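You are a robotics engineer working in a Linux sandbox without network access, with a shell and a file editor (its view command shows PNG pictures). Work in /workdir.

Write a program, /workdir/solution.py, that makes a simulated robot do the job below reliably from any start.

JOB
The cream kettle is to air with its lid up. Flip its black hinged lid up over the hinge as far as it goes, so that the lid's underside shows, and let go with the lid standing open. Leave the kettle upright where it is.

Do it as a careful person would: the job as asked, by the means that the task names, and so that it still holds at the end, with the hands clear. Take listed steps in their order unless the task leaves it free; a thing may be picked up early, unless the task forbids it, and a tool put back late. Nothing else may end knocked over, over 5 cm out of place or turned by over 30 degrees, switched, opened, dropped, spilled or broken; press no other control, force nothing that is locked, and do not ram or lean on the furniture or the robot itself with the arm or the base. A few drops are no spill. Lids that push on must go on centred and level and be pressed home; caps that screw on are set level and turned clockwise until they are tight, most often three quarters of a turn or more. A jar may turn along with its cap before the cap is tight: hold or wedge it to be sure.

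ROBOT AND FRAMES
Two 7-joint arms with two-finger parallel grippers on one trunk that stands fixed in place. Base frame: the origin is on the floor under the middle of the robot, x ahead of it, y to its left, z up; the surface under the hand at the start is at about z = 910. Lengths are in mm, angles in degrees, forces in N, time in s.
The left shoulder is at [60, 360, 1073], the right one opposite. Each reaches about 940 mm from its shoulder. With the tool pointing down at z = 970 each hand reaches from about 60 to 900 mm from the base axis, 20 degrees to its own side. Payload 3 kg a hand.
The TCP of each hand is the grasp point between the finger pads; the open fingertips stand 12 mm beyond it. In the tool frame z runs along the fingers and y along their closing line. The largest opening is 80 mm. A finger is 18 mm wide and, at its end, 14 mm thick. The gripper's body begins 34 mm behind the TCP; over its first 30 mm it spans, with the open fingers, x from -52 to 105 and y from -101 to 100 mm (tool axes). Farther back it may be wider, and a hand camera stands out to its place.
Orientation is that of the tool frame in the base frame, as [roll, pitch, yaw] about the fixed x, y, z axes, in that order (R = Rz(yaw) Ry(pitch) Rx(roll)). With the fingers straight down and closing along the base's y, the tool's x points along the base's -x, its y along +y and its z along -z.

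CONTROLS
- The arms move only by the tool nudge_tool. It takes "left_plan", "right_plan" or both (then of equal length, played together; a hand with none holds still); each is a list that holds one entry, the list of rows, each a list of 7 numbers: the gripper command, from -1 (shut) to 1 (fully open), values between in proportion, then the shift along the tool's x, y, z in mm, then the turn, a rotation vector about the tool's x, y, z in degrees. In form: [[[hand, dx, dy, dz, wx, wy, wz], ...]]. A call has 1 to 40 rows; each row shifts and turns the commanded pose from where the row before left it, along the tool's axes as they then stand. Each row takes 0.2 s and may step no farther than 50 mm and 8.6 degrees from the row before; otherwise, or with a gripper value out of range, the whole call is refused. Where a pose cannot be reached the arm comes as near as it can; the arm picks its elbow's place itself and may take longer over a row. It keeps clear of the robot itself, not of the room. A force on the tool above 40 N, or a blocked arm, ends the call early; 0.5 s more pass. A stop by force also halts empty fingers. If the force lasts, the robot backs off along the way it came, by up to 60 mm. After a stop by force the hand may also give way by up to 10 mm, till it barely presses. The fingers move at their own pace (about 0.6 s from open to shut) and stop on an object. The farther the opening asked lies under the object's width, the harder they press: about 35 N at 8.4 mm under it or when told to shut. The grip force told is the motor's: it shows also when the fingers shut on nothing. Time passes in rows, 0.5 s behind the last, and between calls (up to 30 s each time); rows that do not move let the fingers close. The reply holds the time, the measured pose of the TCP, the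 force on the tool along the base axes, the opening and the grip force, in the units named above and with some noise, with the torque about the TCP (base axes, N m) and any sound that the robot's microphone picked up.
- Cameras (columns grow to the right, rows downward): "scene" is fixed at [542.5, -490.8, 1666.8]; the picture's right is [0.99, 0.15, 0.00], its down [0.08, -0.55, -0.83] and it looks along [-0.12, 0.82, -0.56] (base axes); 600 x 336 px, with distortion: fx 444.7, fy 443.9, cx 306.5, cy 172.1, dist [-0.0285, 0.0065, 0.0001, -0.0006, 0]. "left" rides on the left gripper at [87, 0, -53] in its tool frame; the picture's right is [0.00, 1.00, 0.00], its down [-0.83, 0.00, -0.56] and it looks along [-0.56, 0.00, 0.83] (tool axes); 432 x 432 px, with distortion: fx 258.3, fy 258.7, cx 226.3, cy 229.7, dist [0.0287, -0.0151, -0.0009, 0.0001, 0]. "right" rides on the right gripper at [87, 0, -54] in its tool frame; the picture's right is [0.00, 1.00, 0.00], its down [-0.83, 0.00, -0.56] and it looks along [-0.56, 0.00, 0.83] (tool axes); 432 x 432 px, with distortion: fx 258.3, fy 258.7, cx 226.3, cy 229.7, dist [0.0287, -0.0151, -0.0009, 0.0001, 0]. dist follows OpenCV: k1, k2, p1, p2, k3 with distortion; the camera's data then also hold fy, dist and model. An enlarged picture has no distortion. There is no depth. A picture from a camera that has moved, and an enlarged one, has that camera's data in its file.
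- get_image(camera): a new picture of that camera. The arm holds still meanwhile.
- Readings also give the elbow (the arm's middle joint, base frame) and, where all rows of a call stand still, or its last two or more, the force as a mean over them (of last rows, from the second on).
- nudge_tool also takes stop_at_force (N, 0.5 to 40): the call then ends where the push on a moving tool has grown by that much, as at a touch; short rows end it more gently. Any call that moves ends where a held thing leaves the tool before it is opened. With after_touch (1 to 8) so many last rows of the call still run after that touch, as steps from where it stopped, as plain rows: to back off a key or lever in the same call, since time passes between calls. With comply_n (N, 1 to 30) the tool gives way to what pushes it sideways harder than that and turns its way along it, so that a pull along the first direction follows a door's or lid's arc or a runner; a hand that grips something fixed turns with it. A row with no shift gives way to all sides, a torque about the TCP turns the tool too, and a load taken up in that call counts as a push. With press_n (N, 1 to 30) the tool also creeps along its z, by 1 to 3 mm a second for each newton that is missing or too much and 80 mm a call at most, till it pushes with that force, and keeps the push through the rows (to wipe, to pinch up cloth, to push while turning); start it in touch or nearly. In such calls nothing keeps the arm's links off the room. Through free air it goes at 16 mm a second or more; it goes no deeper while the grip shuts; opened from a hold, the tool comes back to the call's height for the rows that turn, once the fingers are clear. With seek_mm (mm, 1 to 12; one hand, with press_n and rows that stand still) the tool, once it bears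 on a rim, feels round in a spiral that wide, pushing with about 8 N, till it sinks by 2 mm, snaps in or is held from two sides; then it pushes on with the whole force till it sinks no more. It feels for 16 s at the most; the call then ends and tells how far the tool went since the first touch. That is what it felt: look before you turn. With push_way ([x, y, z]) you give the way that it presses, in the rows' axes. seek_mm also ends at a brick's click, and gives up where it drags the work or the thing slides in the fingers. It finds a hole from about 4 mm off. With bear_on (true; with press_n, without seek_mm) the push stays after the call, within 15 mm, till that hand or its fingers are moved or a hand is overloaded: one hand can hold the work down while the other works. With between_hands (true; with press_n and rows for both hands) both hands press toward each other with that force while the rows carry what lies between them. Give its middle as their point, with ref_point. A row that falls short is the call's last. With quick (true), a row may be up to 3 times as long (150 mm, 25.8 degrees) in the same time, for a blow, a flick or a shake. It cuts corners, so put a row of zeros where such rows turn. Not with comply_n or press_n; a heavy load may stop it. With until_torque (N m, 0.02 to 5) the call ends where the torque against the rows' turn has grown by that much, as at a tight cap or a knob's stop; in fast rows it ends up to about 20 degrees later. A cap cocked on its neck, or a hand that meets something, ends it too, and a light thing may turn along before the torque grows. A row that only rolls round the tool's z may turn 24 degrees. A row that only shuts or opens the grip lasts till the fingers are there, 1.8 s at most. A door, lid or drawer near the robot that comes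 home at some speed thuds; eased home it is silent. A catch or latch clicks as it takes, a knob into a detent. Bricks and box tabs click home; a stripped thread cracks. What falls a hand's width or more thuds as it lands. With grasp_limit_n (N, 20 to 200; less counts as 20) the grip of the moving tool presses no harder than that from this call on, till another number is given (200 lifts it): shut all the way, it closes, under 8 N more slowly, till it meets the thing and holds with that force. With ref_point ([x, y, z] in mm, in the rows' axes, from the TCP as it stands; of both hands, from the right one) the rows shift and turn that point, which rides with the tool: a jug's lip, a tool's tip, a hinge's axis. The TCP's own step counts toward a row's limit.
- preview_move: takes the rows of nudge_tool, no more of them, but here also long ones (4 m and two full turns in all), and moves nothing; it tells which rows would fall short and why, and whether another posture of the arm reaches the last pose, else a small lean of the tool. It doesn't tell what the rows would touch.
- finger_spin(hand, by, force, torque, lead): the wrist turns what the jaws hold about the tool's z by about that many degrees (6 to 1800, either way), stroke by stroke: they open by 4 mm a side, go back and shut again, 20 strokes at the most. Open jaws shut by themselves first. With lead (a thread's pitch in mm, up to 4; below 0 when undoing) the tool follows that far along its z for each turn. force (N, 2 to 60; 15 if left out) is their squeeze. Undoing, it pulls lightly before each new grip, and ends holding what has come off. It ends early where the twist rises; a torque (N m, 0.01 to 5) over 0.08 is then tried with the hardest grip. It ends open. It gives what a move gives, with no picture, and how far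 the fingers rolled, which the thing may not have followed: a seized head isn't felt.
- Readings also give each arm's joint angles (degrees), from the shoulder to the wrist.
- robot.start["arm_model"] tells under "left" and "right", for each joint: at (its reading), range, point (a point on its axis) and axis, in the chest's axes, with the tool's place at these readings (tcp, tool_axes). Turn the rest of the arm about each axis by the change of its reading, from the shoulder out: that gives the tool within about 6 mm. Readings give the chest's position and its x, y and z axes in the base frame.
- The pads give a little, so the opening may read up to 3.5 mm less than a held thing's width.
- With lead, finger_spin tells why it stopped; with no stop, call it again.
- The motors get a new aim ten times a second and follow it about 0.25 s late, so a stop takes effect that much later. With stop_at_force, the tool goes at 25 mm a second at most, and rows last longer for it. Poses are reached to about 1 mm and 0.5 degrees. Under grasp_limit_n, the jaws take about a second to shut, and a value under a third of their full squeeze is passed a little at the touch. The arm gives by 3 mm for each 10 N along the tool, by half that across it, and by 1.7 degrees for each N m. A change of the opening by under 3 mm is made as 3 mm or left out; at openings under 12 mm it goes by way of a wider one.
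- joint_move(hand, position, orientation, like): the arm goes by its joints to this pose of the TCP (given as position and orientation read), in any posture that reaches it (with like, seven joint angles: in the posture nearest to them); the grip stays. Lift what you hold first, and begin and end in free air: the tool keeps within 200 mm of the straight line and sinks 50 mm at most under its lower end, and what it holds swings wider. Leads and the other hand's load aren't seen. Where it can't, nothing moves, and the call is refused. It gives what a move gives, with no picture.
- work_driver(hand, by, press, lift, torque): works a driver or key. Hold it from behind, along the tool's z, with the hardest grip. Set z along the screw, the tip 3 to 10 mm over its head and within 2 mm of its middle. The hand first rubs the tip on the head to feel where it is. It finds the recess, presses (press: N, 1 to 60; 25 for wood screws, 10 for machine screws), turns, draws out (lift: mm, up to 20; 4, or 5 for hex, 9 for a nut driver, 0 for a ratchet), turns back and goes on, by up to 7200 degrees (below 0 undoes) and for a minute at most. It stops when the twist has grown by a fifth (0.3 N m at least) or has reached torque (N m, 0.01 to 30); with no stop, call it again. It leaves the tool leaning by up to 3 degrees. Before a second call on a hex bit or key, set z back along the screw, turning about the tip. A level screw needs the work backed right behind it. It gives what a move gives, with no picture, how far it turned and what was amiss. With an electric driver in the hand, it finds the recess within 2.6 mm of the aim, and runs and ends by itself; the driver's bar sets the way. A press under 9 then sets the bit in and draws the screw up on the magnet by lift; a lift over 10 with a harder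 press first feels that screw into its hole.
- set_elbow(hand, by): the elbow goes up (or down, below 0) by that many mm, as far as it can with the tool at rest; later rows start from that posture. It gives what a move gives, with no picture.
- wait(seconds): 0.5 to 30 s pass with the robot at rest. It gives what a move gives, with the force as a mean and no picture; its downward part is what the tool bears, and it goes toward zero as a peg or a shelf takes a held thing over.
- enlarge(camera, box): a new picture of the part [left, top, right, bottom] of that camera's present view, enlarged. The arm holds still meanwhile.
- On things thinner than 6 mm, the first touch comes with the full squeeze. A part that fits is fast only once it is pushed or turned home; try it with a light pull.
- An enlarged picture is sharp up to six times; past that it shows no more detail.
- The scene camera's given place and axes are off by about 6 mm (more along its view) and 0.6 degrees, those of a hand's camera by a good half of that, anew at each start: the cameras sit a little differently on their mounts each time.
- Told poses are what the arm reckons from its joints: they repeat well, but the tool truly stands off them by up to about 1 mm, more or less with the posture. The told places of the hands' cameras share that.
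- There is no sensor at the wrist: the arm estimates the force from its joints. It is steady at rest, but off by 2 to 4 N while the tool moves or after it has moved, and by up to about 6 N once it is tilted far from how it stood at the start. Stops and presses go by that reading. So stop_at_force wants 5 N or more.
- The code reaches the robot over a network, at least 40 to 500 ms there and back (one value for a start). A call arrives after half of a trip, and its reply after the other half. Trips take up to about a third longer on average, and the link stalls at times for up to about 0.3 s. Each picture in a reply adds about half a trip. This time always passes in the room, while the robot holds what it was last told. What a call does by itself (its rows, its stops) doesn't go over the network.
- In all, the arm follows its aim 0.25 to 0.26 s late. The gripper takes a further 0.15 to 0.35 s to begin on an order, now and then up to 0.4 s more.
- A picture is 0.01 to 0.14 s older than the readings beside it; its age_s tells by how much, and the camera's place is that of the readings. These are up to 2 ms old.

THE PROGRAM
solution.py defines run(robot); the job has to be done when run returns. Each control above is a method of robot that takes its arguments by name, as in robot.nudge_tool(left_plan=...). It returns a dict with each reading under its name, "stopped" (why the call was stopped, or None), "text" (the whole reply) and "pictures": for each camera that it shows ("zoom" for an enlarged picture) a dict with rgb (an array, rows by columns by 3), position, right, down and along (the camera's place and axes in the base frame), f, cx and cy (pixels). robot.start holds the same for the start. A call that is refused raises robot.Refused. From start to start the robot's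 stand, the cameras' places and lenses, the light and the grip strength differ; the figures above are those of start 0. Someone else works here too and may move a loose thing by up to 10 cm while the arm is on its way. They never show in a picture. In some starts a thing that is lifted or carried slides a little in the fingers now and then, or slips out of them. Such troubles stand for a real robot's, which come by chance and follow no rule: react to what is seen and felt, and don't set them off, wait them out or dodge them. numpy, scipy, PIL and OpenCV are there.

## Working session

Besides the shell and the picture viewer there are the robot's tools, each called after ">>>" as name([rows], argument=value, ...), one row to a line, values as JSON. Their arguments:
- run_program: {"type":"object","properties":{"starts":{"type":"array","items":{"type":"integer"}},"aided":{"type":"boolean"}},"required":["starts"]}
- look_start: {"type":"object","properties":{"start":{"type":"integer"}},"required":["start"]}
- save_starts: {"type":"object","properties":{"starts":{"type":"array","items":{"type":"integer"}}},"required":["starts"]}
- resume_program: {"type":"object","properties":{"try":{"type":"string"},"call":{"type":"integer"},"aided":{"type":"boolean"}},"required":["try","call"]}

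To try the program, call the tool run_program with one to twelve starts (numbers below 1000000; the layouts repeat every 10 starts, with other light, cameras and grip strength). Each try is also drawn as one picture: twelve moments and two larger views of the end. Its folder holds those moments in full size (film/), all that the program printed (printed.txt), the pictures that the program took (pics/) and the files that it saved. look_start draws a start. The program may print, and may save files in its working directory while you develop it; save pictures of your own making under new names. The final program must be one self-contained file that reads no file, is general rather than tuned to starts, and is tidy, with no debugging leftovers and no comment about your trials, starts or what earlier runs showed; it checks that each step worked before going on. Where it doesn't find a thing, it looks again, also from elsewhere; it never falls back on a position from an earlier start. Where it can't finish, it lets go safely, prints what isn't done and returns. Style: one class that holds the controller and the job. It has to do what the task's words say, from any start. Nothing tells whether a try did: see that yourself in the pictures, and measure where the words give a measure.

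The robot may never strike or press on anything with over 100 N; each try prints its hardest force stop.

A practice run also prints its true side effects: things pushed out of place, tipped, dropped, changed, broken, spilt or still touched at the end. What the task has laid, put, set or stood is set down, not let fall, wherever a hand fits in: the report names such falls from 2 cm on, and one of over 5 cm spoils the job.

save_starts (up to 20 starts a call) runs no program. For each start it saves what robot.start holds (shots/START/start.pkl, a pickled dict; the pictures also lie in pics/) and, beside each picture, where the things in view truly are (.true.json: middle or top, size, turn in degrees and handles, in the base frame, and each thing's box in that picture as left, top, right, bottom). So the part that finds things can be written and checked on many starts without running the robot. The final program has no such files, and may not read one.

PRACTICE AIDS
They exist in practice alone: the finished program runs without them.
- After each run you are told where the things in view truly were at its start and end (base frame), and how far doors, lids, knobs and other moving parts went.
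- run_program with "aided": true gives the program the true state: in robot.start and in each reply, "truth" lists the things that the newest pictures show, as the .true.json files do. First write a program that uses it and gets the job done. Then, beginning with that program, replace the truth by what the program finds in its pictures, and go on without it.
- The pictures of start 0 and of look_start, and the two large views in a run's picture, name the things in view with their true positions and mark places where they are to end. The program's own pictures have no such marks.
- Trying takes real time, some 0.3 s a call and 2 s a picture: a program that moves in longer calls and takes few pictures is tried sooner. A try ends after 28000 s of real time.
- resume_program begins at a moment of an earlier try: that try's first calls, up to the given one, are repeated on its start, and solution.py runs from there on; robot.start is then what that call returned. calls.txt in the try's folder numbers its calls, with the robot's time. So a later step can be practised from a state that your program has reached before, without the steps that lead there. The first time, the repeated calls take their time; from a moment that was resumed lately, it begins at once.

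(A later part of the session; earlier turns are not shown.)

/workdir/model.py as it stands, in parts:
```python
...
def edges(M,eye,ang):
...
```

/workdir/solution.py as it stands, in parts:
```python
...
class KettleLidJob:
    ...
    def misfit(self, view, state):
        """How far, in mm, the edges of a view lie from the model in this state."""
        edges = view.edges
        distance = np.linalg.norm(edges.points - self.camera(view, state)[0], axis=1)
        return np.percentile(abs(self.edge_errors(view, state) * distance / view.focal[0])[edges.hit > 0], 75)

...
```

>>> run_program(starts=[0,1,2,3,4,6], aided=true)

```text
start 0: the program ran to its end; ended at 87 s after 46 calls; force stops 0; side effects: none; picture: runs/015_start0/film.png
truly, at the start (base frame, mm): kettle lid middle [589.0, 65.0, 1125.0], turned to -0.0 degrees (shut 0.0, open 82.0); dial middle [348.0, -200.0, 958.0], turned to 0.0 degrees (shut 0.0, open 355.0); tea infuser middle [488.0, -180.0, 965.0], turned 90.0 degrees; kettle middle [588.0, 37.0, 1024.0], turned -90.0 degrees; kettle switch middle [491.0, 13.0, 948.0], turned to 0.0 degrees (shut 0.0, open 14.0); kitchen timer middle [348.0, -200.0, 927.0], turned -90.0 degrees; kettle base plug middle [830.0, -190.0, 1090.0], turned -90.0 degrees
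truly, at the end (base frame, mm): kettle lid middle [589.0, 15.0, 1182.0], turned to 82.0 degrees (shut 0.0, open 82.0); kettle middle [589.0, 37.0, 1024.0], turned -90.0 degrees; kettle switch middle [492.0, 13.0, 948.0], turned to 0.0 degrees (shut 0.0, open 14.0); dial middle [348.0, -200.0, 958.0], turned to 0.0 degrees (shut 0.0, open 355.0); tea infuser middle [488.0, -180.0, 965.0], turned 90.0 degrees; kitchen timer middle [348.0, -200.0, 927.0], turned -90.0 degrees; kettle base middle [588.0, 68.0, 921.0], turned -90.0 degrees; kettle base plug middle [830.0, -190.0, 1090.0], turned -90.0 degrees
truly, parts that move: kettle lid turns from 0 (shut) to 82 (open) degrees: -0 at the start, -0 to 82 on the way, 82 at the end; dial turns from 0 (shut) to 355 (open) degrees: 0 at the start, 0 to 0 on the way, 0 at the end; kettle switch turns from 0 (shut) to 14 (open) degrees: 0 at the start, 0 to 0 on the way, 0 at the end
MODE slip
Setback: the knob slipped out of the fingers.
Done: the kettle's lid stands open at its stop and the hands are clear.
right [588.4, 68.0, 926.5, 89.7, 0.0, 0.7, 0.7, -0.0, -0.3, 0.1, 0.0]

start 1: the program ran to its end; ended at 88 s after 43 calls; force stops 0; side effects: none; picture: runs/015_start1/film.png
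truly, at the start (base frame, mm): kettle lid middle [589.0, 15.0, 1125.0], turned to -0.0 degrees (shut 0.0, open 82.0); kettle middle [588.0, -13.0, 1024.0], turned -90.0 degrees; dial middle [348.0, -250.0, 958.0], turned to 0.0 degrees (shut 0.0, open 355.0); kettle switch middle [491.0, -37.0, 948.0], turned to 0.0 degrees (shut 0.0, open 14.0); tea infuser middle [488.0, -230.0, 965.0], turned 90.0 degrees
truly, at the end (base frame, mm): kettle lid middle [589.0, -36.0, 1182.0], turned to 81.9 degrees (shut 0.0, open 82.0); kettle middle [588.0, -14.0, 1024.0], turned -90.0 degrees; kettle switch middle [491.0, -38.0, 948.0], turned to 0.0 degrees (shut 0.0, open 14.0); dial middle [348.0, -250.0, 958.0], turned to 0.0 degrees (shut 0.0, open 355.0); tea infuser middle [488.0, -230.0, 965.0], turned 90.0 degrees; kitchen timer middle [348.0, -250.0, 927.0], turned -90.0 degrees; kettle base middle [588.0, 18.0, 921.0], turned -90.0 degrees; kettle base plug middle [830.0, -240.0, 1090.0], turned -90.0 degrees
truly, parts that move: kettle lid turns from 0 (shut) to 82 (open) degrees: -0 at the start, -0 to 81.9 on the way, 81.9 at the end; dial turns from 0 (shut) to 355 (open) degrees: 0 at the start, 0 to 0 on the way, 0 at the end; kettle switch turns from 0 (shut) to 14 (open) degrees: 0 at the start, 0 to 0 on the way, 0 at the end
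MODE stop
Setback: injected stop.
Done: the kettle's lid stands open at its stop and the hands are clear.
right [587.4, 17.3, 926.3, 90.2, -0.0, -0.2, -0.6, 3.9, -0.1, -0.3, 0.1]

start 2: the program ran to its end; ended at 65 s after 29 calls; force stops 0; side effects: none; picture: runs/015_start2/film.png
truly, at the start (base frame, mm): kettle lid middle [589.0, -35.0, 1125.0], turned to -0.0 degrees (shut 0.0, open 82.0); kettle middle [588.0, -63.0, 1024.0], turned -90.0 degrees
truly, at the end (base frame, mm): kettle lid middle [589.0, -85.0, 1182.0], turned to 81.8 degrees (shut 0.0, open 82.0); kettle middle [588.0, -63.0, 1024.0], turned -90.0 degrees; kettle switch middle [492.0, -88.0, 948.0], turned to 0.0 degrees (shut 0.0, open 14.0); kettle base middle [588.0, -32.0, 921.0], turned -90.0 degrees; dial middle [348.0, -300.0, 958.0], turned to 0.0 degrees (shut 0.0, open 355.0); tea infuser middle [488.0, -280.0, 965.0], turned 90.0 degrees
truly, parts that move: kettle lid turns from 0 (shut) to 82 (open) degrees: -0 at the start, -0 to 81.8 on the way, 81.8 at the end; kettle switch turns from 0 (shut) to 14 (open) degrees: 0 at the start, 0 to 0 on the way, 0 at the end; dial turns from 0 (shut) to 355 (open) degrees: 0 at the start, 0 to 0 on the way, 0 at the end
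MODE check
Setback: the lid isn't seen standing open.
Done: the kettle's lid stands open at its stop and the hands are clear.
right [587.2, -29.5, 926.6, 90.3, 82.0, -0.0, 4.5, 5.3, -0.1, 0.1, -0.1]

start 3: the program ran to its end; ended at 67 s after 35 calls; force stops 0; side effects: none; picture: runs/015_start3/film.png
truly, at the start (base frame, mm): kettle lid middle [589.0, 65.0, 1125.0], turned to -0.0 degrees (shut 0.0, open 82.0); dial middle [348.0, -200.0, 958.0], turned to 0.0 degrees (shut 0.0, open 355.0)
truly, at the end (base frame, mm): kettle lid middle [589.0, 13.0, 1182.0], turned to 82.0 degrees (shut 0.0, open 82.0); kettle middle [589.0, 34.0, 1024.0], turned -90.0 degrees; kettle switch middle [492.0, 10.0, 948.0], turned to 0.0 degrees (shut 0.0, open 14.0); dial middle [348.0, -200.0, 958.0], turned to 0.0 degrees (shut 0.0, open 355.0); tea infuser middle [488.0, -180.0, 965.0], turned 90.0 degrees; kitchen timer middle [348.0, -200.0, 927.0], turned -90.0 degrees; kettle base middle [588.0, 68.0, 921.0], turned -90.0 degrees; kettle base plug middle [830.0, -190.0, 1090.0], turned -90.0 degrees
truly, parts that move: kettle lid turns from 0 (shut) to 82 (open) degrees: -0 at the start, -0 to 82 on the way, 82 at the end; dial turns from 0 (shut) to 355 (open) degrees: 0 at the start, 0 to 0 on the way, 0 at the end; kettle switch turns from 0 (shut) to 14 (open) degrees: 0 at the start, 0 to 0 on the way, 0 at the end
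MODE find
Done: the kettle's lid stands open at its stop and the hands are clear.
right [587.8, 68.0, 926.1, 89.8, -0.0, -0.4, 5.9, 0.6, -0.1, 0.0, -0.4]

start 4: the program ran to its end; ended at 43 s after 26 calls; force stops 0; side effects: none; picture: runs/015_start4/film.png
truly, at the start (base frame, mm): kettle lid middle [589.0, 15.0, 1125.0], turned to -0.0 degrees (shut 0.0, open 82.0); canister middle [728.0, -320.0, 1727.0], turned -90.0 degrees
truly, at the end (base frame, mm): kettle lid middle [589.0, -36.0, 1182.0], turned to 82.0 degrees (shut 0.0, open 82.0); kettle middle [588.0, -14.0, 1024.0], turned -90.0 degrees; kettle switch middle [492.0, -38.0, 948.0], turned to 0.0 degrees (shut 0.0, open 14.0); dial middle [348.0, -250.0, 958.0], turned to 0.0 degrees (shut 0.0, open 355.0); tea infuser middle [488.0, -230.0, 965.0], turned 90.0 degrees; kitchen timer middle [348.0, -250.0, 927.0], turned -90.0 degrees; kettle base middle [588.0, 18.0, 921.0], turned -90.0 degrees; kettle base plug middle [830.0, -240.0, 1090.0], turned -90.0 degrees
truly, parts that move: kettle lid turns from 0 (shut) to 82 (open) degrees: -0 at the start, -0 to 82 on the way, 82 at the end; kettle switch turns from 0 (shut) to 14 (open) degrees: 0 at the start, 0 to 0 on the way, 0 at the end; dial turns from 0 (shut) to 355 (open) degrees: 0 at the start, 0 to 0 on the way, 0 at the end
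MODE short
swings [82.0, 5, np.float64(5.0)]
Done: the kettle's lid stands open at its stop and the hands are clear.
right [588.3, 18.3, 925.8, 89.8, -0.0, -2.9, 1.9, -5.6, 0.2, -0.0, -0.0]

start 6: the program ran to its end; ended at 88 s after 44 calls; force stops 0; side effects: none; picture: runs/015_start6/film.png
truly, at the start (base frame, mm): kettle lid middle [589.0, 65.0, 1125.0], turned to -0.0 degrees (shut 0.0, open 82.0)
truly, at the end (base frame, mm): kettle lid middle [587.0, 18.0, 1182.0], turned to 81.9 degrees (shut 0.0, open 82.0); kettle middle [589.0, 40.0, 1024.0], turned -95.0 degrees; kettle switch middle [491.0, 25.0, 948.0], turned to 0.0 degrees (shut 0.0, open 14.0); dial middle [348.0, -200.0, 958.0], turned to 0.0 degrees (shut 0.0, open 355.0); tea infuser middle [488.0, -180.0, 965.0], turned 90.0 degrees; kitchen timer middle [348.0, -200.0, 927.0], turned -90.0 degrees; kettle base middle [588.0, 68.0, 921.0], turned -90.0 degrees; kettle base plug middle [830.0, -190.0, 1090.0], turned -90.0 degrees
truly, parts that move: kettle lid turns from 0 (shut) to 82 (open) degrees: -0 at the start, -0 to 81.9 on the way, 81.9 at the end; kettle switch turns from 0 (shut) to 14 (open) degrees: 0 at the start, 0 to 0 on the way, 0 at the end; dial turns from 0 (shut) to 355 (open) degrees: 0 at the start, 0 to 0 on the way, 0 at the end
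MODE -30
twisted [([589.0, 40.0, 1024.0], -95.0)]
Done: the kettle's lid stands open at its stop and the hands are clear.
right [592.4, 71.5, 924.8, 84.4, -0.0, 1.1, 1.7, -12.0, 0.2, 0.2, -0.2]
```

```bash
cd /workdir; cp sol_v3.py solution.py; python3 -m pyflakes solution.py 2>&1 | head; python3 -c "import ast;ast.parse(open('solution.py').read())"; grep -nE "truth|open\(|pickle|start [0-9]|debug" solution.py; wc -l solution.py; sed -n 405,445p solution.py; tail -5 solution.py
```

```text
python3.13: No module named pyflakes
296:    def lid_stands_open(self):
471:            if not self.lid_stands_open():
494 solution.py
        self.look_from(180, 45, 175, 270)
        angle = self.lid_angle(self.views[-1], self.state)
        if angle is None or abs(angle - self.state[LID]) > LID_TOLERANCE:
            raise RuntimeError("the lid isn't seen clearly as shut or as open")

    def knob_pose(self, above=0.0):
        """Over the round knob, with the camera on the spout's side so that it swings up and clear.

        The hand is rolled a little toward the robot, which keeps the wrist off the end of its range.
        """
        roll = np.clip(120 - np.degrees(np.arccos(self.bearing(self.state[HEADING])[0])), 0, 35)
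        camera_side = self.bearing(self.state[HEADING] - SIDE[self.hand] * roll)
        return self.to_base(KNOB + (above + 0.5) * Z), self.tool_axes(-Z, camera_side)

    def take_knob(self):
        if self.bearing(self.state[HEADING])[0] < -0.65:
            raise RuntimeError("the hinge faces the wall, where the hand has no room to follow the lid")
        self.look_from(180 + 50 * SIDE[self.hand], 25, 110, 300)
        self.move(*self.knob_pose(80))
        self.add_view()
        self.at_kettle = True
        self.move(*self.knob_pose(40), AJAR)
        self.add_view()
        self.move(*self.knob_pose(), AJAR, stop_at_force=10)
        self.add_view()
        if np.linalg.norm(self.tool_pose()[0] - self.knob_pose()[0]) > 1.5:
            self.move(*self.knob_pose(), AJAR, stop_at_force=10)
        self.set_grip(SHUT, grasp_limit_n=GRIP_FORCE)
        if not self.holds_knob():
            self.play([[SHUT] + [0] * 6] * 4)
        if not self.holds_knob():
            raise RuntimeError("the fingers didn't close on the knob")
        position, axes = self.tool_pose()
        self.hinge_in_tool = axes.T @ (self.to_base(HINGE) - position), axes.T @ self.bearing(self.state[HEADING] - 90)

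    def raise_lid(self):
        """Swings the lid to its stop, and makes up for what the knob has slid in the fingers."""
        self.swing(LID_STOP)
        for _ in range(2):
            if not self.holds_knob():
                raise RuntimeError("the knob slipped out of the fingers")
        print("Not done: the kettle's lid wasn't seen standing open.")


def run(robot):
    KettleLidJob(robot).run()
```

>>> run_program(starts=[100,1011,2022,30333,404,5055,60606,777,8088,90909,123457,654321])

```text
start 100: the program ran to its end; ended at 48 s after 23 calls; force stops 0; side effects: none; picture: runs/016_start100/film.png
truly, at the start (base frame, mm): kettle lid middle [589.0, 65.0, 1125.0], turned to -0.0 degrees (shut 0.0, open 82.0); dial middle [348.0, -200.0, 958.0], turned to 0.0 degrees (shut 0.0, open 355.0); tea infuser middle [488.0, -180.0, 965.0], turned 90.0 degrees; kettle middle [588.0, 37.0, 1024.0], turned -90.0 degrees; tumbler middle [728.0, 110.0, 1706.0], turned 90.0 degrees; kettle switch middle [491.0, 13.0, 948.0], turned to 0.0 degrees (shut 0.0, open 14.0); kitchen timer middle [348.0, -200.0, 927.0], turned -90.0 degrees; tumbler middle [728.0, -50.0, 1706.0], turned 90.0 degrees; kettle base plug middle [830.0, -190.0, 1090.0], turned -90.0 degrees
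truly, at the end (base frame, mm): kettle lid middle [589.0, 15.0, 1182.0], turned to 82.0 degrees (shut 0.0, open 82.0); kettle middle [588.0, 37.0, 1024.0], turned -90.0 degrees; kettle switch middle [492.0, 12.0, 948.0], turned to 0.0 degrees (shut 0.0, open 14.0); dial middle [348.0, -200.0, 958.0], turned to 0.0 degrees (shut 0.0, open 355.0); tea infuser middle [488.0, -180.0, 965.0], turned 90.0 degrees; kitchen timer middle [348.0, -200.0, 927.0], turned -90.0 degrees; kettle base middle [588.0, 68.0, 921.0], turned -90.0 degrees; kettle base plug middle [830.0, -190.0, 1090.0], turned -90.0 degrees
truly, parts that move: kettle lid turns from 0 (shut) to 82 (open) degrees: -0 at the start, -0 to 82 on the way, 82 at the end; dial turns from 0 (shut) to 355 (open) degrees: 0 at the start, 0 to 0 on the way, 0 at the end; kettle switch turns from 0 (shut) to 14 (open) degrees: 0 at the start, 0 to 0 on the way, 0 at the end
Done: the kettle's lid stands open at its stop and the hands are clear.

start 1011: the program ran to its end; ended at 42 s after 23 calls; force stops 0; side effects: none; picture: runs/016_start1011/film.png
truly, at the start (base frame, mm): kettle lid middle [589.0, 15.0, 1125.0], turned to -0.0 degrees (shut 0.0, open 82.0); kettle middle [588.0, -13.0, 1024.0], turned -90.0 degrees; dial middle [348.0, -250.0, 958.0], turned to 0.0 degrees (shut 0.0, open 355.0); tea infuser middle [488.0, -230.0, 965.0], turned 90.0 degrees; kettle switch middle [491.0, -37.0, 948.0], turned to 0.0 degrees (shut 0.0, open 14.0); kitchen timer middle [348.0, -250.0, 927.0], turned -90.0 degrees
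truly, at the end (base frame, mm): kettle lid middle [589.0, -36.0, 1182.0], turned to 81.7 degrees (shut 0.0, open 82.0); kettle middle [589.0, -14.0, 1024.0], turned -90.0 degrees; kettle switch middle [492.0, -39.0, 948.0], turned to 0.0 degrees (shut 0.0, open 14.0); dial middle [348.0, -250.0, 958.0], turned to 0.0 degrees (shut 0.0, open 355.0); tea infuser middle [488.0, -230.0, 965.0], turned 90.0 degrees; kitchen timer middle [348.0, -250.0, 927.0], turned -90.0 degrees; kettle base middle [588.0, 18.0, 921.0], turned -90.0 degrees; kettle base plug middle [830.0, -240.0, 1090.0], turned -90.0 degrees
truly, parts that move: kettle lid turns from 0 (shut) to 82 (open) degrees: -0 at the start, -0 to 81.8 on the way, 81.7 at the end; dial turns from 0 (shut) to 355 (open) degrees: 0 at the start, 0 to 0 on the way, 0 at the end; kettle switch turns from 0 (shut) to 14 (open) degrees: 0 at the start, 0 to 0 on the way, 0 at the end
Done: the kettle's lid stands open at its stop and the hands are clear.

start 2022: the program ran to its end; ended at 40 s after 23 calls; force stops 0; side effects: none; picture: runs/016_start2022/film.png
truly, at the start (base frame, mm): kettle lid middle [589.0, -35.0, 1125.0], turned to -0.0 degrees (shut 0.0, open 82.0); kettle middle [588.0, -63.0, 1024.0], turned -90.0 degrees; dial middle [348.0, -300.0, 958.0], turned to 0.0 degrees (shut 0.0, open 355.0); kettle switch middle [491.0, -87.0, 948.0], turned to 0.0 degrees (shut 0.0, open 14.0); tea infuser middle [488.0, -280.0, 965.0], turned 90.0 degrees
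truly, at the end (base frame, mm): kettle lid middle [588.0, -89.0, 1182.0], turned to 82.0 degrees (shut 0.0, open 82.0); kettle middle [587.0, -67.0, 1024.0], turned -90.0 degrees; kettle switch middle [491.0, -91.0, 948.0], turned to 0.0 degrees (shut 0.0, open 14.0); dial middle [348.0, -300.0, 958.0], turned to 0.0 degrees (shut 0.0, open 355.0); tea infuser middle [488.0, -280.0, 965.0], turned 90.0 degrees; kitchen timer middle [348.0, -300.0, 927.0], turned -90.0 degrees; kettle base middle [588.0, -32.0, 921.0], turned -90.0 degrees; kettle base plug middle [830.0, -290.0, 1090.0], turned -90.0 degrees
truly, parts that move: kettle lid turns from 0 (shut) to 82 (open) degrees: -0 at the start, -0 to 82 on the way, 82 at the end; dial turns from 0 (shut) to 355 (open) degrees: 0 at the start, 0 to 0 on the way, 0 at the end; kettle switch turns from 0 (shut) to 14 (open) degrees: 0 at the start, 0 to 0 on the way, 0 at the end
Done: the kettle's lid stands open at its stop and the hands are clear.

start 30333: the program ran to its end; ended at 47 s after 23 calls; force stops 0; side effects: none; picture: runs/016_start30333/film.png
truly, at the start (base frame, mm): kettle lid middle [589.0, 65.0, 1125.0], turned to -0.0 degrees (shut 0.0, open 82.0)
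truly, at the end (base frame, mm): kettle lid middle [589.0, 15.0, 1182.0], turned to 81.7 degrees (shut 0.0, open 82.0); kettle middle [588.0, 37.0, 1024.0], turned -90.0 degrees; kettle switch middle [492.0, 12.0, 948.0], turned to 0.0 degrees (shut 0.0, open 14.0); dial middle [348.0, -200.0, 958.0], turned to 0.0 degrees (shut 0.0, open 355.0); tea infuser middle [488.0, -180.0, 965.0], turned 90.0 degrees; kitchen timer middle [348.0, -200.0, 927.0], turned -90.0 degrees; kettle base middle [588.0, 68.0, 921.0], turned -90.0 degrees; kettle base plug middle [830.0, -190.0, 1090.0], turned -90.0 degrees
truly, parts that move: kettle lid turns from 0 (shut) to 82 (open) degrees: -0 at the start, -0 to 81.7 on the way, 81.7 at the end; kettle switch turns from 0 (shut) to 14 (open) degrees: 0 at the start, 0 to 0 on the way, 0 at the end; dial turns from 0 (shut) to 355 (open) degrees: 0 at the start, 0 to 0 on the way, 0 at the end
Done: the kettle's lid stands open at its stop and the hands are clear.

start 404: the program ran to its end; ended at 40 s after 23 calls; force stops 0; side effects: none; picture: runs/016_start404/film.png
truly, at the start (base frame, mm): kettle lid middle [589.0, 15.0, 1125.0], turned to -0.0 degrees (shut 0.0, open 82.0)
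truly, at the end (base frame, mm): kettle lid middle [589.0, -35.0, 1182.0], turned to 82.0 degrees (shut 0.0, open 82.0); kettle middle [588.0, -13.0, 1024.0], turned -90.0 degrees; kettle switch middle [492.0, -37.0, 948.0], turned to 0.0 degrees (shut 0.0, open 14.0); dial middle [348.0, -250.0, 958.0], turned to 0.0 degrees (shut 0.0, open 355.0); tea infuser middle [488.0, -230.0, 965.0], turned 90.0 degrees; kitchen timer middle [348.0, -250.0, 927.0], turned -90.0 degrees; kettle base middle [588.0, 18.0, 921.0], turned -90.0 degrees; kettle base plug middle [830.0, -240.0, 1090.0], turned -90.0 degrees
truly, parts that move: kettle lid turns from 0 (shut) to 82 (open) degrees: -0 at the start, -0 to 82 on the way, 82 at the end; kettle switch turns from 0 (shut) to 14 (open) degrees: 0 at the start, 0 to 0 on the way, 0 at the end; dial turns from 0 (shut) to 355 (open) degrees: 0 at the start, 0 to 0 on the way, 0 at the end
Done: the kettle's lid stands open at its stop and the hands are clear.

start 5055: the program ran to its end; ended at 41 s after 23 calls; force stops 0; side effects: none; picture: runs/016_start5055/film.png
truly, at the start (base frame, mm): kettle lid middle [589.0, -35.0, 1125.0], turned to -0.0 degrees (shut 0.0, open 82.0); dial middle [348.0, -300.0, 958.0], turned to 0.0 degrees (shut 0.0, open 355.0); kettle middle [588.0, -63.0, 1024.0], turned -90.0 degrees; tumbler middle [728.0, -150.0, 1706.0], turned 90.0 degrees; tea infuser middle [488.0, -280.0, 965.0], turned 90.0 degrees; tumbler middle [728.0, 10.0, 1706.0], turned 90.0 degrees; kettle switch middle [491.0, -87.0, 948.0], turned to 0.0 degrees (shut 0.0, open 14.0)
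truly, at the end (base frame, mm): kettle lid middle [589.0, -85.0, 1182.0], turned to 81.8 degrees (shut 0.0, open 82.0); kettle middle [588.0, -64.0, 1024.0], turned -90.0 degrees; kettle switch middle [492.0, -88.0, 948.0], turned to 0.0 degrees (shut 0.0, open 14.0); dial middle [348.0, -300.0, 958.0], turned to 0.0 degrees (shut 0.0, open 355.0); tea infuser middle [488.0, -280.0, 965.0], turned 90.0 degrees; kitchen timer middle [348.0, -300.0, 927.0], turned -90.0 degrees; kettle base middle [588.0, -32.0, 921.0], turned -90.0 degrees; kettle base plug middle [830.0, -290.0, 1090.0], turned -90.0 degrees
truly, parts that move: kettle lid turns from 0 (shut) to 82 (open) degrees: -0 at the start, -0 to 81.9 on the way, 81.8 at the end; dial turns from 0 (shut) to 355 (open) degrees: 0 at the start, 0 to 0 on the way, 0 at the end; kettle switch turns from 0 (shut) to 14 (open) degrees: 0 at the start, 0 to 0 on the way, 0 at the end
Done: the kettle's lid stands open at its stop and the hands are clear.

start 60606: the program ran to its end; ended at 50 s after 23 calls; force stops 0; side effects: none; picture: runs/016_start60606/film.png
truly, at the start (base frame, mm): kettle lid middle [589.0, 65.0, 1125.0], turned to -0.0 degrees (shut 0.0, open 82.0)
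truly, at the end (base frame, mm): kettle lid middle [588.0, 15.0, 1182.0], turned to 81.7 degrees (shut 0.0, open 82.0); kettle middle [588.0, 37.0, 1024.0], turned -90.0 degrees; kettle switch middle [491.0, 12.0, 948.0], turned to 0.0 degrees (shut 0.0, open 14.0); dial middle [348.0, -200.0, 958.0], turned to 0.0 degrees (shut 0.0, open 355.0); tea infuser middle [488.0, -180.0, 965.0], turned 90.0 degrees; kitchen timer middle [348.0, -200.0, 927.0], turned -90.0 degrees; kettle base middle [588.0, 68.0, 921.0], turned -90.0 degrees; kettle base plug middle [830.0, -190.0, 1090.0], turned -90.0 degrees
truly, parts that move: kettle lid turns from 0 (shut) to 82 (open) degrees: -0 at the start, -0 to 81.9 on the way, 81.7 at the end; kettle switch turns from 0 (shut) to 14 (open) degrees: 0 at the start, 0 to 0 on the way, 0 at the end; dial turns from 0 (shut) to 355 (open) degrees: 0 at the start, 0 to 0 on the way, 0 at the end
Done: the kettle's lid stands open at its stop and the hands are clear.

start 777: the program ran to its end; ended at 47 s after 23 calls; force stops 0; side effects: none; picture: runs/016_start777/film.png
truly, at the start (base frame, mm): kettle lid middle [589.0, 15.0, 1125.0], turned to -0.0 degrees (shut 0.0, open 82.0)
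truly, at the end (base frame, mm): kettle lid middle [589.0, -35.0, 1182.0], turned to 81.8 degrees (shut 0.0, open 82.0); kettle middle [588.0, -14.0, 1024.0], turned -90.0 degrees; kettle switch middle [492.0, -38.0, 948.0], turned to 0.0 degrees (shut 0.0, open 14.0); dial middle [348.0, -250.0, 958.0], turned to 0.0 degrees (shut 0.0, open 355.0); tea infuser middle [488.0, -230.0, 965.0], turned 90.0 degrees; kitchen timer middle [348.0, -250.0, 927.0], turned -90.0 degrees; kettle base middle [588.0, 18.0, 921.0], turned -90.0 degrees; kettle base plug middle [830.0, -240.0, 1090.0], turned -90.0 degrees
truly, parts that move: kettle lid turns from 0 (shut) to 82 (open) degrees: -0 at the start, -0 to 81.8 on the way, 81.8 at the end; kettle switch turns from 0 (shut) to 14 (open) degrees: 0 at the start, 0 to 0 on the way, 0 at the end; dial turns from 0 (shut) to 355 (open) degrees: 0 at the start, 0 to 0 on the way, 0 at the end
Done: the kettle's lid stands open at its stop and the hands are clear.

start 8088: the program ran to its end; ended at 47 s after 23 calls; force stops 0; side effects: none; picture: runs/016_start8088/film.png
truly, at the start (base frame, mm): kettle lid middle [589.0, -35.0, 1125.0], turned to -0.0 degrees (shut 0.0, open 82.0); kettle middle [588.0, -63.0, 1024.0], turned -90.0 degrees
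truly, at the end (base frame, mm): kettle lid middle [589.0, -85.0, 1182.0], turned to 82.0 degrees (shut 0.0, open 82.0); kettle middle [589.0, -63.0, 1024.0], turned -90.0 degrees; kettle switch middle [492.0, -88.0, 948.0], turned to 0.0 degrees (shut 0.0, open 14.0); dial middle [348.0, -300.0, 958.0], turned to 0.0 degrees (shut 0.0, open 355.0); tea infuser middle [488.0, -280.0, 965.0], turned 90.0 degrees; kitchen timer middle [348.0, -300.0, 927.0], turned -90.0 degrees; kettle base middle [588.0, -32.0, 921.0], turned -90.0 degrees; kettle base plug middle [830.0, -290.0, 1090.0], turned -90.0 degrees
truly, parts that move: kettle lid turns from 0 (shut) to 82 (open) degrees: -0 at the start, -0 to 82 on the way, 82 at the end; kettle switch turns from 0 (shut) to 14 (open) degrees: 0 at the start, 0 to 0 on the way, 0 at the end; dial turns from 0 (shut) to 355 (open) degrees: 0 at the start, 0 to 0 on the way, 0 at the end
Done: the kettle's lid stands open at its stop and the hands are clear.

start 90909: the program ran to its end; ended at 45 s after 23 calls; force stops 0; side effects: none; picture: runs/016_start90909/film.png
truly, at the start (base frame, mm): kettle lid middle [589.0, 65.0, 1125.0], turned to -0.0 degrees (shut 0.0, open 82.0)
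truly, at the end (base frame, mm): kettle lid middle [589.0, 15.0, 1182.0], turned to 81.9 degrees (shut 0.0, open 82.0); kettle middle [588.0, 37.0, 1024.0], turned -90.0 degrees; kettle switch middle [491.0, 12.0, 948.0], turned to 0.0 degrees (shut 0.0, open 14.0); dial middle [348.0, -200.0, 958.0], turned to 0.0 degrees (shut 0.0, open 355.0); tea infuser middle [488.0, -180.0, 965.0], turned 90.0 degrees; kitchen timer middle [348.0, -200.0, 927.0], turned -90.0 degrees; kettle base middle [588.0, 68.0, 921.0], turned -90.0 degrees; kettle base plug middle [830.0, -190.0, 1090.0], turned -90.0 degrees
truly, parts that move: kettle lid turns from 0 (shut) to 82 (open) degrees: -0 at the start, -0 to 81.9 on the way, 81.9 at the end; kettle switch turns from 0 (shut) to 14 (open) degrees: 0 at the start, 0 to 0 on the way, 0 at the end; dial turns from 0 (shut) to 355 (open) degrees: 0 at the start, 0 to 0 on the way, 0 at the end
Done: the kettle's lid stands open at its stop and the hands are clear.

start 123457: the program ran to its end; ended at 48 s after 23 calls; force stops 0; side effects: none; picture: runs/016_start123457/film.png
truly, at the start (base frame, mm): kettle lid middle [589.0, 15.0, 1125.0], turned to -0.0 degrees (shut 0.0, open 82.0); dial middle [348.0, -250.0, 958.0], turned to 0.0 degrees (shut 0.0, open 355.0); tea infuser middle [488.0, -230.0, 965.0], turned 90.0 degrees; kitchen timer middle [348.0, -250.0, 927.0], turned -90.0 degrees
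truly, at the end (base frame, mm): kettle lid middle [589.0, -35.0, 1182.0], turned to 82.0 degrees (shut 0.0, open 82.0); kettle middle [588.0, -14.0, 1024.0], turned -90.0 degrees; kettle switch middle [492.0, -38.0, 948.0], turned to 0.0 degrees (shut 0.0, open 14.0); dial middle [348.0, -250.0, 958.0], turned to 0.0 degrees (shut 0.0, open 355.0); tea infuser middle [488.0, -230.0, 965.0], turned 90.0 degrees; kitchen timer middle [348.0, -250.0, 927.0], turned -90.0 degrees; kettle base middle [588.0, 18.0, 921.0], turned -90.0 degrees; kettle base plug middle [830.0, -240.0, 1090.0], turned -90.0 degrees
truly, parts that move: kettle lid turns from 0 (shut) to 82 (open) degrees: -0 at the start, -0 to 82 on the way, 82 at the end; dial turns from 0 (shut) to 355 (open) degrees: 0 at the start, 0 to 0 on the way, 0 at the end; kettle switch turns from 0 (shut) to 14 (open) degrees: 0 at the start, 0 to 0 on the way, 0 at the end
Done: the kettle's lid stands open at its stop and the hands are clear.

start 654321: the program ran to its end; ended at 44 s after 23 calls; force stops 0; side effects: none; picture: runs/016_start654321/film.png
truly, at the start (base frame, mm): kettle lid middle [589.0, 15.0, 1125.0], turned to -0.0 degrees (shut 0.0, open 82.0)
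truly, at the end (base frame, mm): kettle lid middle [588.0, -35.0, 1182.0], turned to 82.0 degrees (shut 0.0, open 82.0); kettle middle [588.0, -14.0, 1024.0], turned -90.0 degrees; kettle switch middle [491.0, -37.0, 948.0], turned to 0.0 degrees (shut 0.0, open 14.0); dial middle [348.0, -250.0, 958.0], turned to 0.0 degrees (shut 0.0, open 355.0); tea infuser middle [488.0, -230.0, 965.0], turned 90.0 degrees; kitchen timer middle [348.0, -250.0, 927.0], turned -90.0 degrees; kettle base middle [588.0, 18.0, 921.0], turned -90.0 degrees; kettle base plug middle [830.0, -240.0, 1090.0], turned -90.0 degrees
truly, parts that move: kettle lid turns from 0 (shut) to 82 (open) degrees: -0 at the start, -0 to 82 on the way, 82 at the end; kettle switch turns from 0 (shut) to 14 (open) degrees: 0 at the start, 0 to 0 on the way, 0 at the end; dial turns from 0 (shut) to 355 (open) degrees: 0 at the start, 0 to 0 on the way, 0 at the end
Done: the kettle's lid stands open at its stop and the hands are clear.
```

View /workdir/runs/016_start2022/film.png

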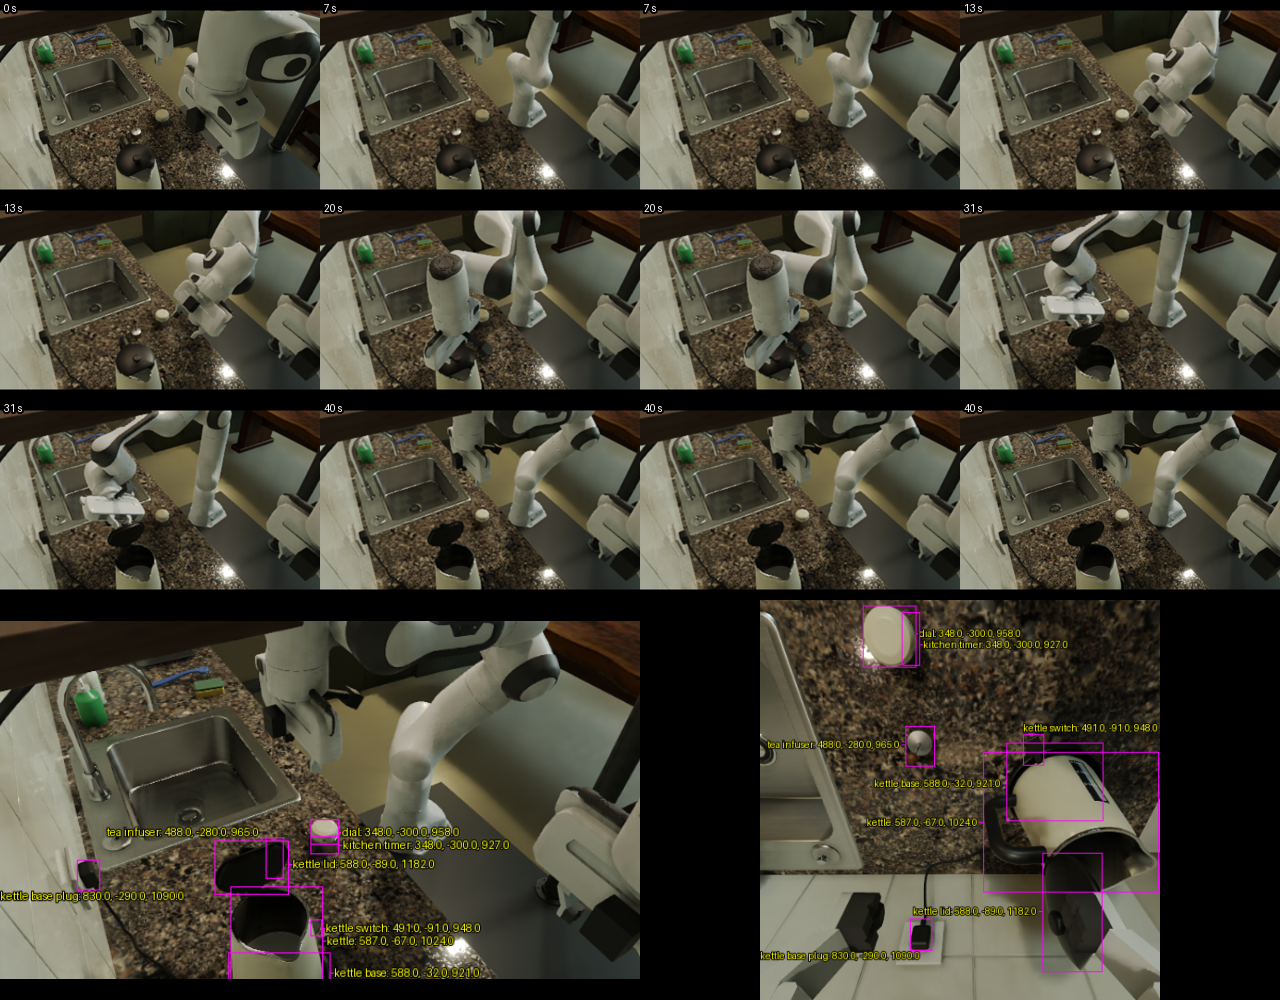

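```bash
cd /workdir; cp solution.py sol_final_a.py; cat > diag_tail.py <<'EOF'

class Diag(KettleLidJob):
    def truth(s,tag):
        t=s.robot.get_image(camera=s.hand)['truth']
        print(tag,[(x['name'],x['centre'],x.get('tilt',x.get('now'))) for x in t if x['name'] in('kettle','kettle lid')],'tcp',s.reading[s.hand+'_position'],'F',s.reading[s.hand+'_wrist_force'],'T',s.reading[s.hand+'_wrist_torque'])
    def add_view(s):
        super().add_view(); print('view',np.round(s.state,1).tolist(),'%.2f/%.2f'%(s.views[-1].edges.hit.mean(),max(s.misfit(v,s.state) for v in s.views)))
    def swing(s,by):
        s.truth('gripped')
        for k in range(4):
            super().swing(by/4); s.truth('swung %d/4'%(k+1))
    def let_go(s):
        super().let_go(); s.truth('let go')
def run(robot):
    j=Diag(robot); j.run()
EOF
cat sol_v3.py diag_tail.py > solution.py
```

```text
(no output)
```

>>> run_program(starts=[2022,3,43], aided=true)

```text
start 2022: the program ran to its end; ended at 43 s after 32 calls; force stops 0; side effects: none; picture: runs/017_start2022/film.png
truly, at the start (base frame, mm): kettle lid middle [589.0, -35.0, 1125.0], turned to -0.0 degrees (shut 0.0, open 82.0); kettle middle [588.0, -63.0, 1024.0], turned -90.0 degrees; dial middle [348.0, -300.0, 958.0], turned to 0.0 degrees (shut 0.0, open 355.0); kettle switch middle [491.0, -87.0, 948.0], turned to 0.0 degrees (shut 0.0, open 14.0); tea infuser middle [488.0, -280.0, 965.0], turned 90.0 degrees
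truly, at the end (base frame, mm): kettle lid middle [588.0, -86.0, 1182.0], turned to 81.7 degrees (shut 0.0, open 82.0); kettle middle [588.0, -64.0, 1024.0], turned -90.0 degrees; dial middle [348.0, -300.0, 958.0], turned to 0.0 degrees (shut 0.0, open 355.0); kettle switch middle [491.0, -88.0, 948.0], turned to 0.0 degrees (shut 0.0, open 14.0); tea infuser middle [488.0, -280.0, 965.0], turned 90.0 degrees; kitchen timer middle [348.0, -300.0, 927.0], turned -90.0 degrees; kettle base middle [588.0, -32.0, 921.0], turned -90.0 degrees; kettle base plug middle [830.0, -290.0, 1090.0], turned -90.0 degrees
truly, parts that move: kettle lid turns from 0 (shut) to 82 (open) degrees: -0 at the start, -0 to 82 on the way, 81.7 at the end; dial turns from 0 (shut) to 355 (open) degrees: 0 at the start, 0 to 0 on the way, 0 at the end; kettle switch turns from 0 (shut) to 14 (open) degrees: 0 at the start, 0 to 0 on the way, 0 at the end
view [589.4, -31.3, 927.5, 89.8, 0.0, -0.0, -0.9, -2.3, -0.2, 0.2, 0.1] 0.75/0.58
view [587.2, -34.2, 926.4, 89.9, 0.0, -2.5, -1.9, -2.8, 0.1, 0.1, 0.1] 0.63/0.72
view [587.3, -33.8, 926.1, 89.8, -0.0, -1.9, -2.2, -3.2, -0.0, 0.1, 0.1] 0.48/0.79
view [587.4, -33.9, 926.0, 89.8, -0.0, -1.8, -2.4, -3.2, -0.0, 0.0, 0.1] 0.49/0.80
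view [587.4, -33.9, 926.0, 89.8, -0.0, -2.0, -2.6, -3.3, -0.0, 0.1, 0.1] 0.47/0.83
gripped [('kettle lid', [588.0, -36.0, 1125.0], 0.2), ('kettle', [588.0, -64.0, 1024.0], 0)] tcp [588.0, -20.7, 1148.6] F [2.0, 0.3, 3.5] T [0.06, -0.06, 0.14]
swung 1/4 [('kettle lid', [588.0, -39.0, 1145.0], 20.8), ('kettle', [588.0, -63.0, 1024.0], 0)] tcp [588.0, -33.6, 1172.9] F [0.5, -0.8, -2.4] T [0.19, 0.08, 0.08]
swung 2/4 [('kettle lid', [588.0, -50.0, 1163.0], 41.6), ('kettle', [588.0, -63.0, 1024.0], 0)] tcp [587.8, -54.5, 1191.2] F [0.8, -2.8, -3.4] T [0.12, 0.29, 0.08]
swung 3/4 [('kettle lid', [588.0, -66.0, 1176.0], 62.3), ('kettle', [588.0, -63.0, 1024.0], 0)] tcp [588.1, -80.8, 1200.9] F [2.4, -0.1, -6.1] T [-0.1, 0.43, 0.3]
swung 4/4 [('kettle lid', [588.0, -86.0, 1182.0], 82.0), ('kettle', [588.0, -64.0, 1024.0], 0)] tcp [588.1, -107.6, 1201.1] F [1.2, 1.4, -7.2] T [-0.41, 0.56, 0.35]
let go [('kettle lid', [588.0, -86.0, 1182.0], 81.7), ('kettle', [588.0, -64.0, 1024.0], 0)] tcp [586.6, -197.8, 1215.5] F [1.9, -0.1, 1.9] T [-0.24, 0.69, 0.35]
Done: the kettle's lid stands open at its stop and the hands are clear.

start 3: the program ran to its end; ended at 49 s after 32 calls; force stops 0; side effects: none; picture: runs/017_start3/film.png
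truly, at the start (base frame, mm): kettle lid middle [589.0, 65.0, 1125.0], turned to -0.0 degrees (shut 0.0, open 82.0); dial middle [348.0, -200.0, 958.0], turned to 0.0 degrees (shut 0.0, open 355.0)
truly, at the end (base frame, mm): kettle lid middle [590.0, 12.0, 1182.0], turned to 82.0 degrees (shut 0.0, open 82.0); kettle middle [589.0, 34.0, 1024.0], turned -90.0 degrees; kettle switch middle [493.0, 10.0, 948.0], turned to 0.0 degrees (shut 0.0, open 14.0); dial middle [348.0, -200.0, 958.0], turned to 0.0 degrees (shut 0.0, open 355.0); tea infuser middle [488.0, -180.0, 965.0], turned 90.0 degrees; kitchen timer middle [348.0, -200.0, 927.0], turned -90.0 degrees; kettle base middle [588.0, 68.0, 921.0], turned -90.0 degrees; kettle base plug middle [830.0, -190.0, 1090.0], turned -90.0 degrees
truly, parts that move: kettle lid turns from 0 (shut) to 82 (open) degrees: -0 at the start, -0 to 82 on the way, 82 at the end; dial turns from 0 (shut) to 355 (open) degrees: 0 at the start, 0 to 0 on the way, 0 at the end; kettle switch turns from 0 (shut) to 14 (open) degrees: 0 at the start, 0 to 0 on the way, 0 at the end
view [588.6, 70.3, 926.6, 90.1, 0.0, 0.0, 7.1, 1.0, -0.1, 0.3, -0.4] 0.79/0.55
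view [587.5, 68.2, 926.0, 90.2, 0.0, -1.6, 6.3, 0.9, -0.0, 0.2, -0.5] 0.69/0.57
view [587.6, 68.4, 925.8, 90.1, 0.0, -0.8, 6.0, 0.5, -0.1, 0.2, -0.5] 0.53/0.68
view [587.6, 68.4, 925.8, 90.0, 0.0, -0.8, 5.8, 0.4, -0.1, 0.1, -0.5] 0.50/0.67
view [587.6, 68.4, 925.9, 90.0, 0.0, -0.7, 5.6, 0.4, -0.1, 0.1, -0.5] 0.47/0.69
gripped [('kettle lid', [589.0, 65.0, 1125.0], -0.0), ('kettle', [588.0, 37.0, 1024.0], 0)] tcp [587.4, 81.7, 1148.1] F [-3.0, -2.4, 0.2] T [0.09, -0.01, -0.07]
swung 1/4 [('kettle lid', [589.0, 61.0, 1145.0], 20.3), ('kettle', [588.0, 37.0, 1024.0], 0)] tcp [587.3, 69.1, 1172.3] F [-3.3, -1.3, -1.9] T [0.19, -0.06, -0.18]
swung 2/4 [('kettle lid', [590.0, 50.0, 1163.0], 41.4), ('kettle', [589.0, 37.0, 1024.0], 0)] tcp [588.0, 47.5, 1191.1] F [-5.2, 0.7, -1.8] T [0.15, -0.16, -0.27]
swung 3/4 [('kettle lid', [590.0, 34.0, 1176.0], 62.1), ('kettle', [589.0, 37.0, 1024.0], 0)] tcp [588.7, 21.9, 1201.0] F [-4.0, -0.8, -5.9] T [0.3, -0.2, -0.33]
swung 4/4 [('kettle lid', [590.0, 14.0, 1183.0], 82.0), ('kettle', [590.0, 35.0, 1025.0], 0)] tcp [588.7, -5.7, 1202.1] F [-3.2, 0.9, -13.7] T [0.36, -0.03, -0.4]
let go [('kettle lid', [590.0, 12.0, 1182.0], 82.0), ('kettle', [589.0, 34.0, 1024.0], 0)] tcp [588.0, -94.5, 1214.9] F [-3.5, 0.2, -1.5] T [0.36, -0.16, -0.46]
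Done: the kettle's lid stands open at its stop and the hands are clear.

start 43: the program ran to its end; ended at 43 s after 32 calls; force stops 0; side effects: none; picture: runs/017_start43/film.png
truly, at the start (base frame, mm): kettle lid middle [589.0, 65.0, 1125.0], turned to -0.0 degrees (shut 0.0, open 82.0); dial middle [348.0, -200.0, 958.0], turned to 0.0 degrees (shut 0.0, open 355.0); kettle middle [588.0, 37.0, 1024.0], turned -90.0 degrees; tumbler middle [728.0, 110.0, 1706.0], turned 90.0 degrees; tea infuser middle [488.0, -180.0, 965.0], turned 90.0 degrees
truly, at the end (base frame, mm): kettle lid middle [589.0, 15.0, 1182.0], turned to 82.0 degrees (shut 0.0, open 82.0); kettle middle [588.0, 36.0, 1024.0], turned -90.0 degrees; kettle switch middle [492.0, 12.0, 948.0], turned to 0.0 degrees (shut 0.0, open 14.0); dial middle [348.0, -200.0, 958.0], turned to 0.0 degrees (shut 0.0, open 355.0); tea infuser middle [488.0, -180.0, 965.0], turned 90.0 degrees; kitchen timer middle [348.0, -200.0, 927.0], turned -90.0 degrees; kettle base middle [588.0, 68.0, 921.0], turned -90.0 degrees; kettle base plug middle [830.0, -190.0, 1090.0], turned -90.0 degrees
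truly, parts that move: kettle lid turns from 0 (shut) to 82 (open) degrees: -0 at the start, -0 to 82 on the way, 82 at the end; dial turns from 0 (shut) to 355 (open) degrees: 0 at the start, 0 to 0 on the way, 0 at the end; kettle switch turns from 0 (shut) to 14 (open) degrees: 0 at the start, 0 to 0 on the way, 0 at the end
view [590.2, 67.2, 927.2, 89.8, 0.0, 0.0, 1.4, -3.3, 0.0, -0.1, 0.1] 0.77/0.49
view [588.4, 68.3, 926.2, 90.0, 0.0, 1.2, 0.3, -3.7, 0.2, -0.1, 0.0] 0.67/0.54
view [588.5, 68.4, 925.8, 89.9, 0.0, 1.2, -0.3, -4.1, 0.1, -0.1, 0.0] 0.49/0.87
view [588.6, 68.2, 925.8, 89.9, 0.0, 0.9, -0.5, -4.1, 0.0, -0.0, 0.0] 0.48/0.86
view [588.6, 68.2, 925.8, 89.9, 0.0, 0.8, -0.6, -4.1, 0.0, -0.0, 0.0] 0.47/0.89
gripped [('kettle lid', [589.0, 65.0, 1125.0], -0.0), ('kettle', [588.0, 37.0, 1024.0], 0)] tcp [587.7, 81.4, 1149.1] F [0.1, -0.8, 1.1] T [-0.01, -0.13, 0.09]
swung 1/4 [('kettle lid', [589.0, 61.0, 1144.0], 19.9), ('kettle', [588.0, 36.0, 1024.0], 0)] tcp [587.9, 68.6, 1172.7] F [-0.7, 1.7, -1.4] T [-0.19, -0.07, 0.03]
swung 2/4 [('kettle lid', [589.0, 50.0, 1163.0], 40.7), ('kettle', [588.0, 36.0, 1024.0], 0)] tcp [587.9, 47.3, 1192.0] F [-1.9, 3.9, -1.0] T [-0.2, -0.1, 0.1]
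swung 3/4 [('kettle lid', [589.0, 35.0, 1175.0], 60.8), ('kettle', [588.0, 36.0, 1024.0], 0)] tcp [588.1, 21.8, 1201.8] F [0.6, 3.1, -4.9] T [-0.17, -0.08, 0.31]
swung 4/4 [('kettle lid', [589.0, 15.0, 1182.0], 81.9), ('kettle', [588.0, 36.0, 1024.0], 0)] tcp [588.1, -6.9, 1202.1] F [-0.4, 4.0, -4.2] T [0.15, -0.19, 0.43]
let go [('kettle lid', [589.0, 15.0, 1182.0], 82.0), ('kettle', [588.0, 36.0, 1024.0], 0)] tcp [587.7, -95.7, 1214.8] F [1.8, 3.8, -4.3] T [0.28, -0.1, 0.46]
Done: the kettle's lid stands open at its stop and the hands are clear.
```

```bash
cd /workdir; cp sol_v3.py solution.py; cmp solution.py runs/016_start100/solution.py && echo identical
```

```text
identical
```

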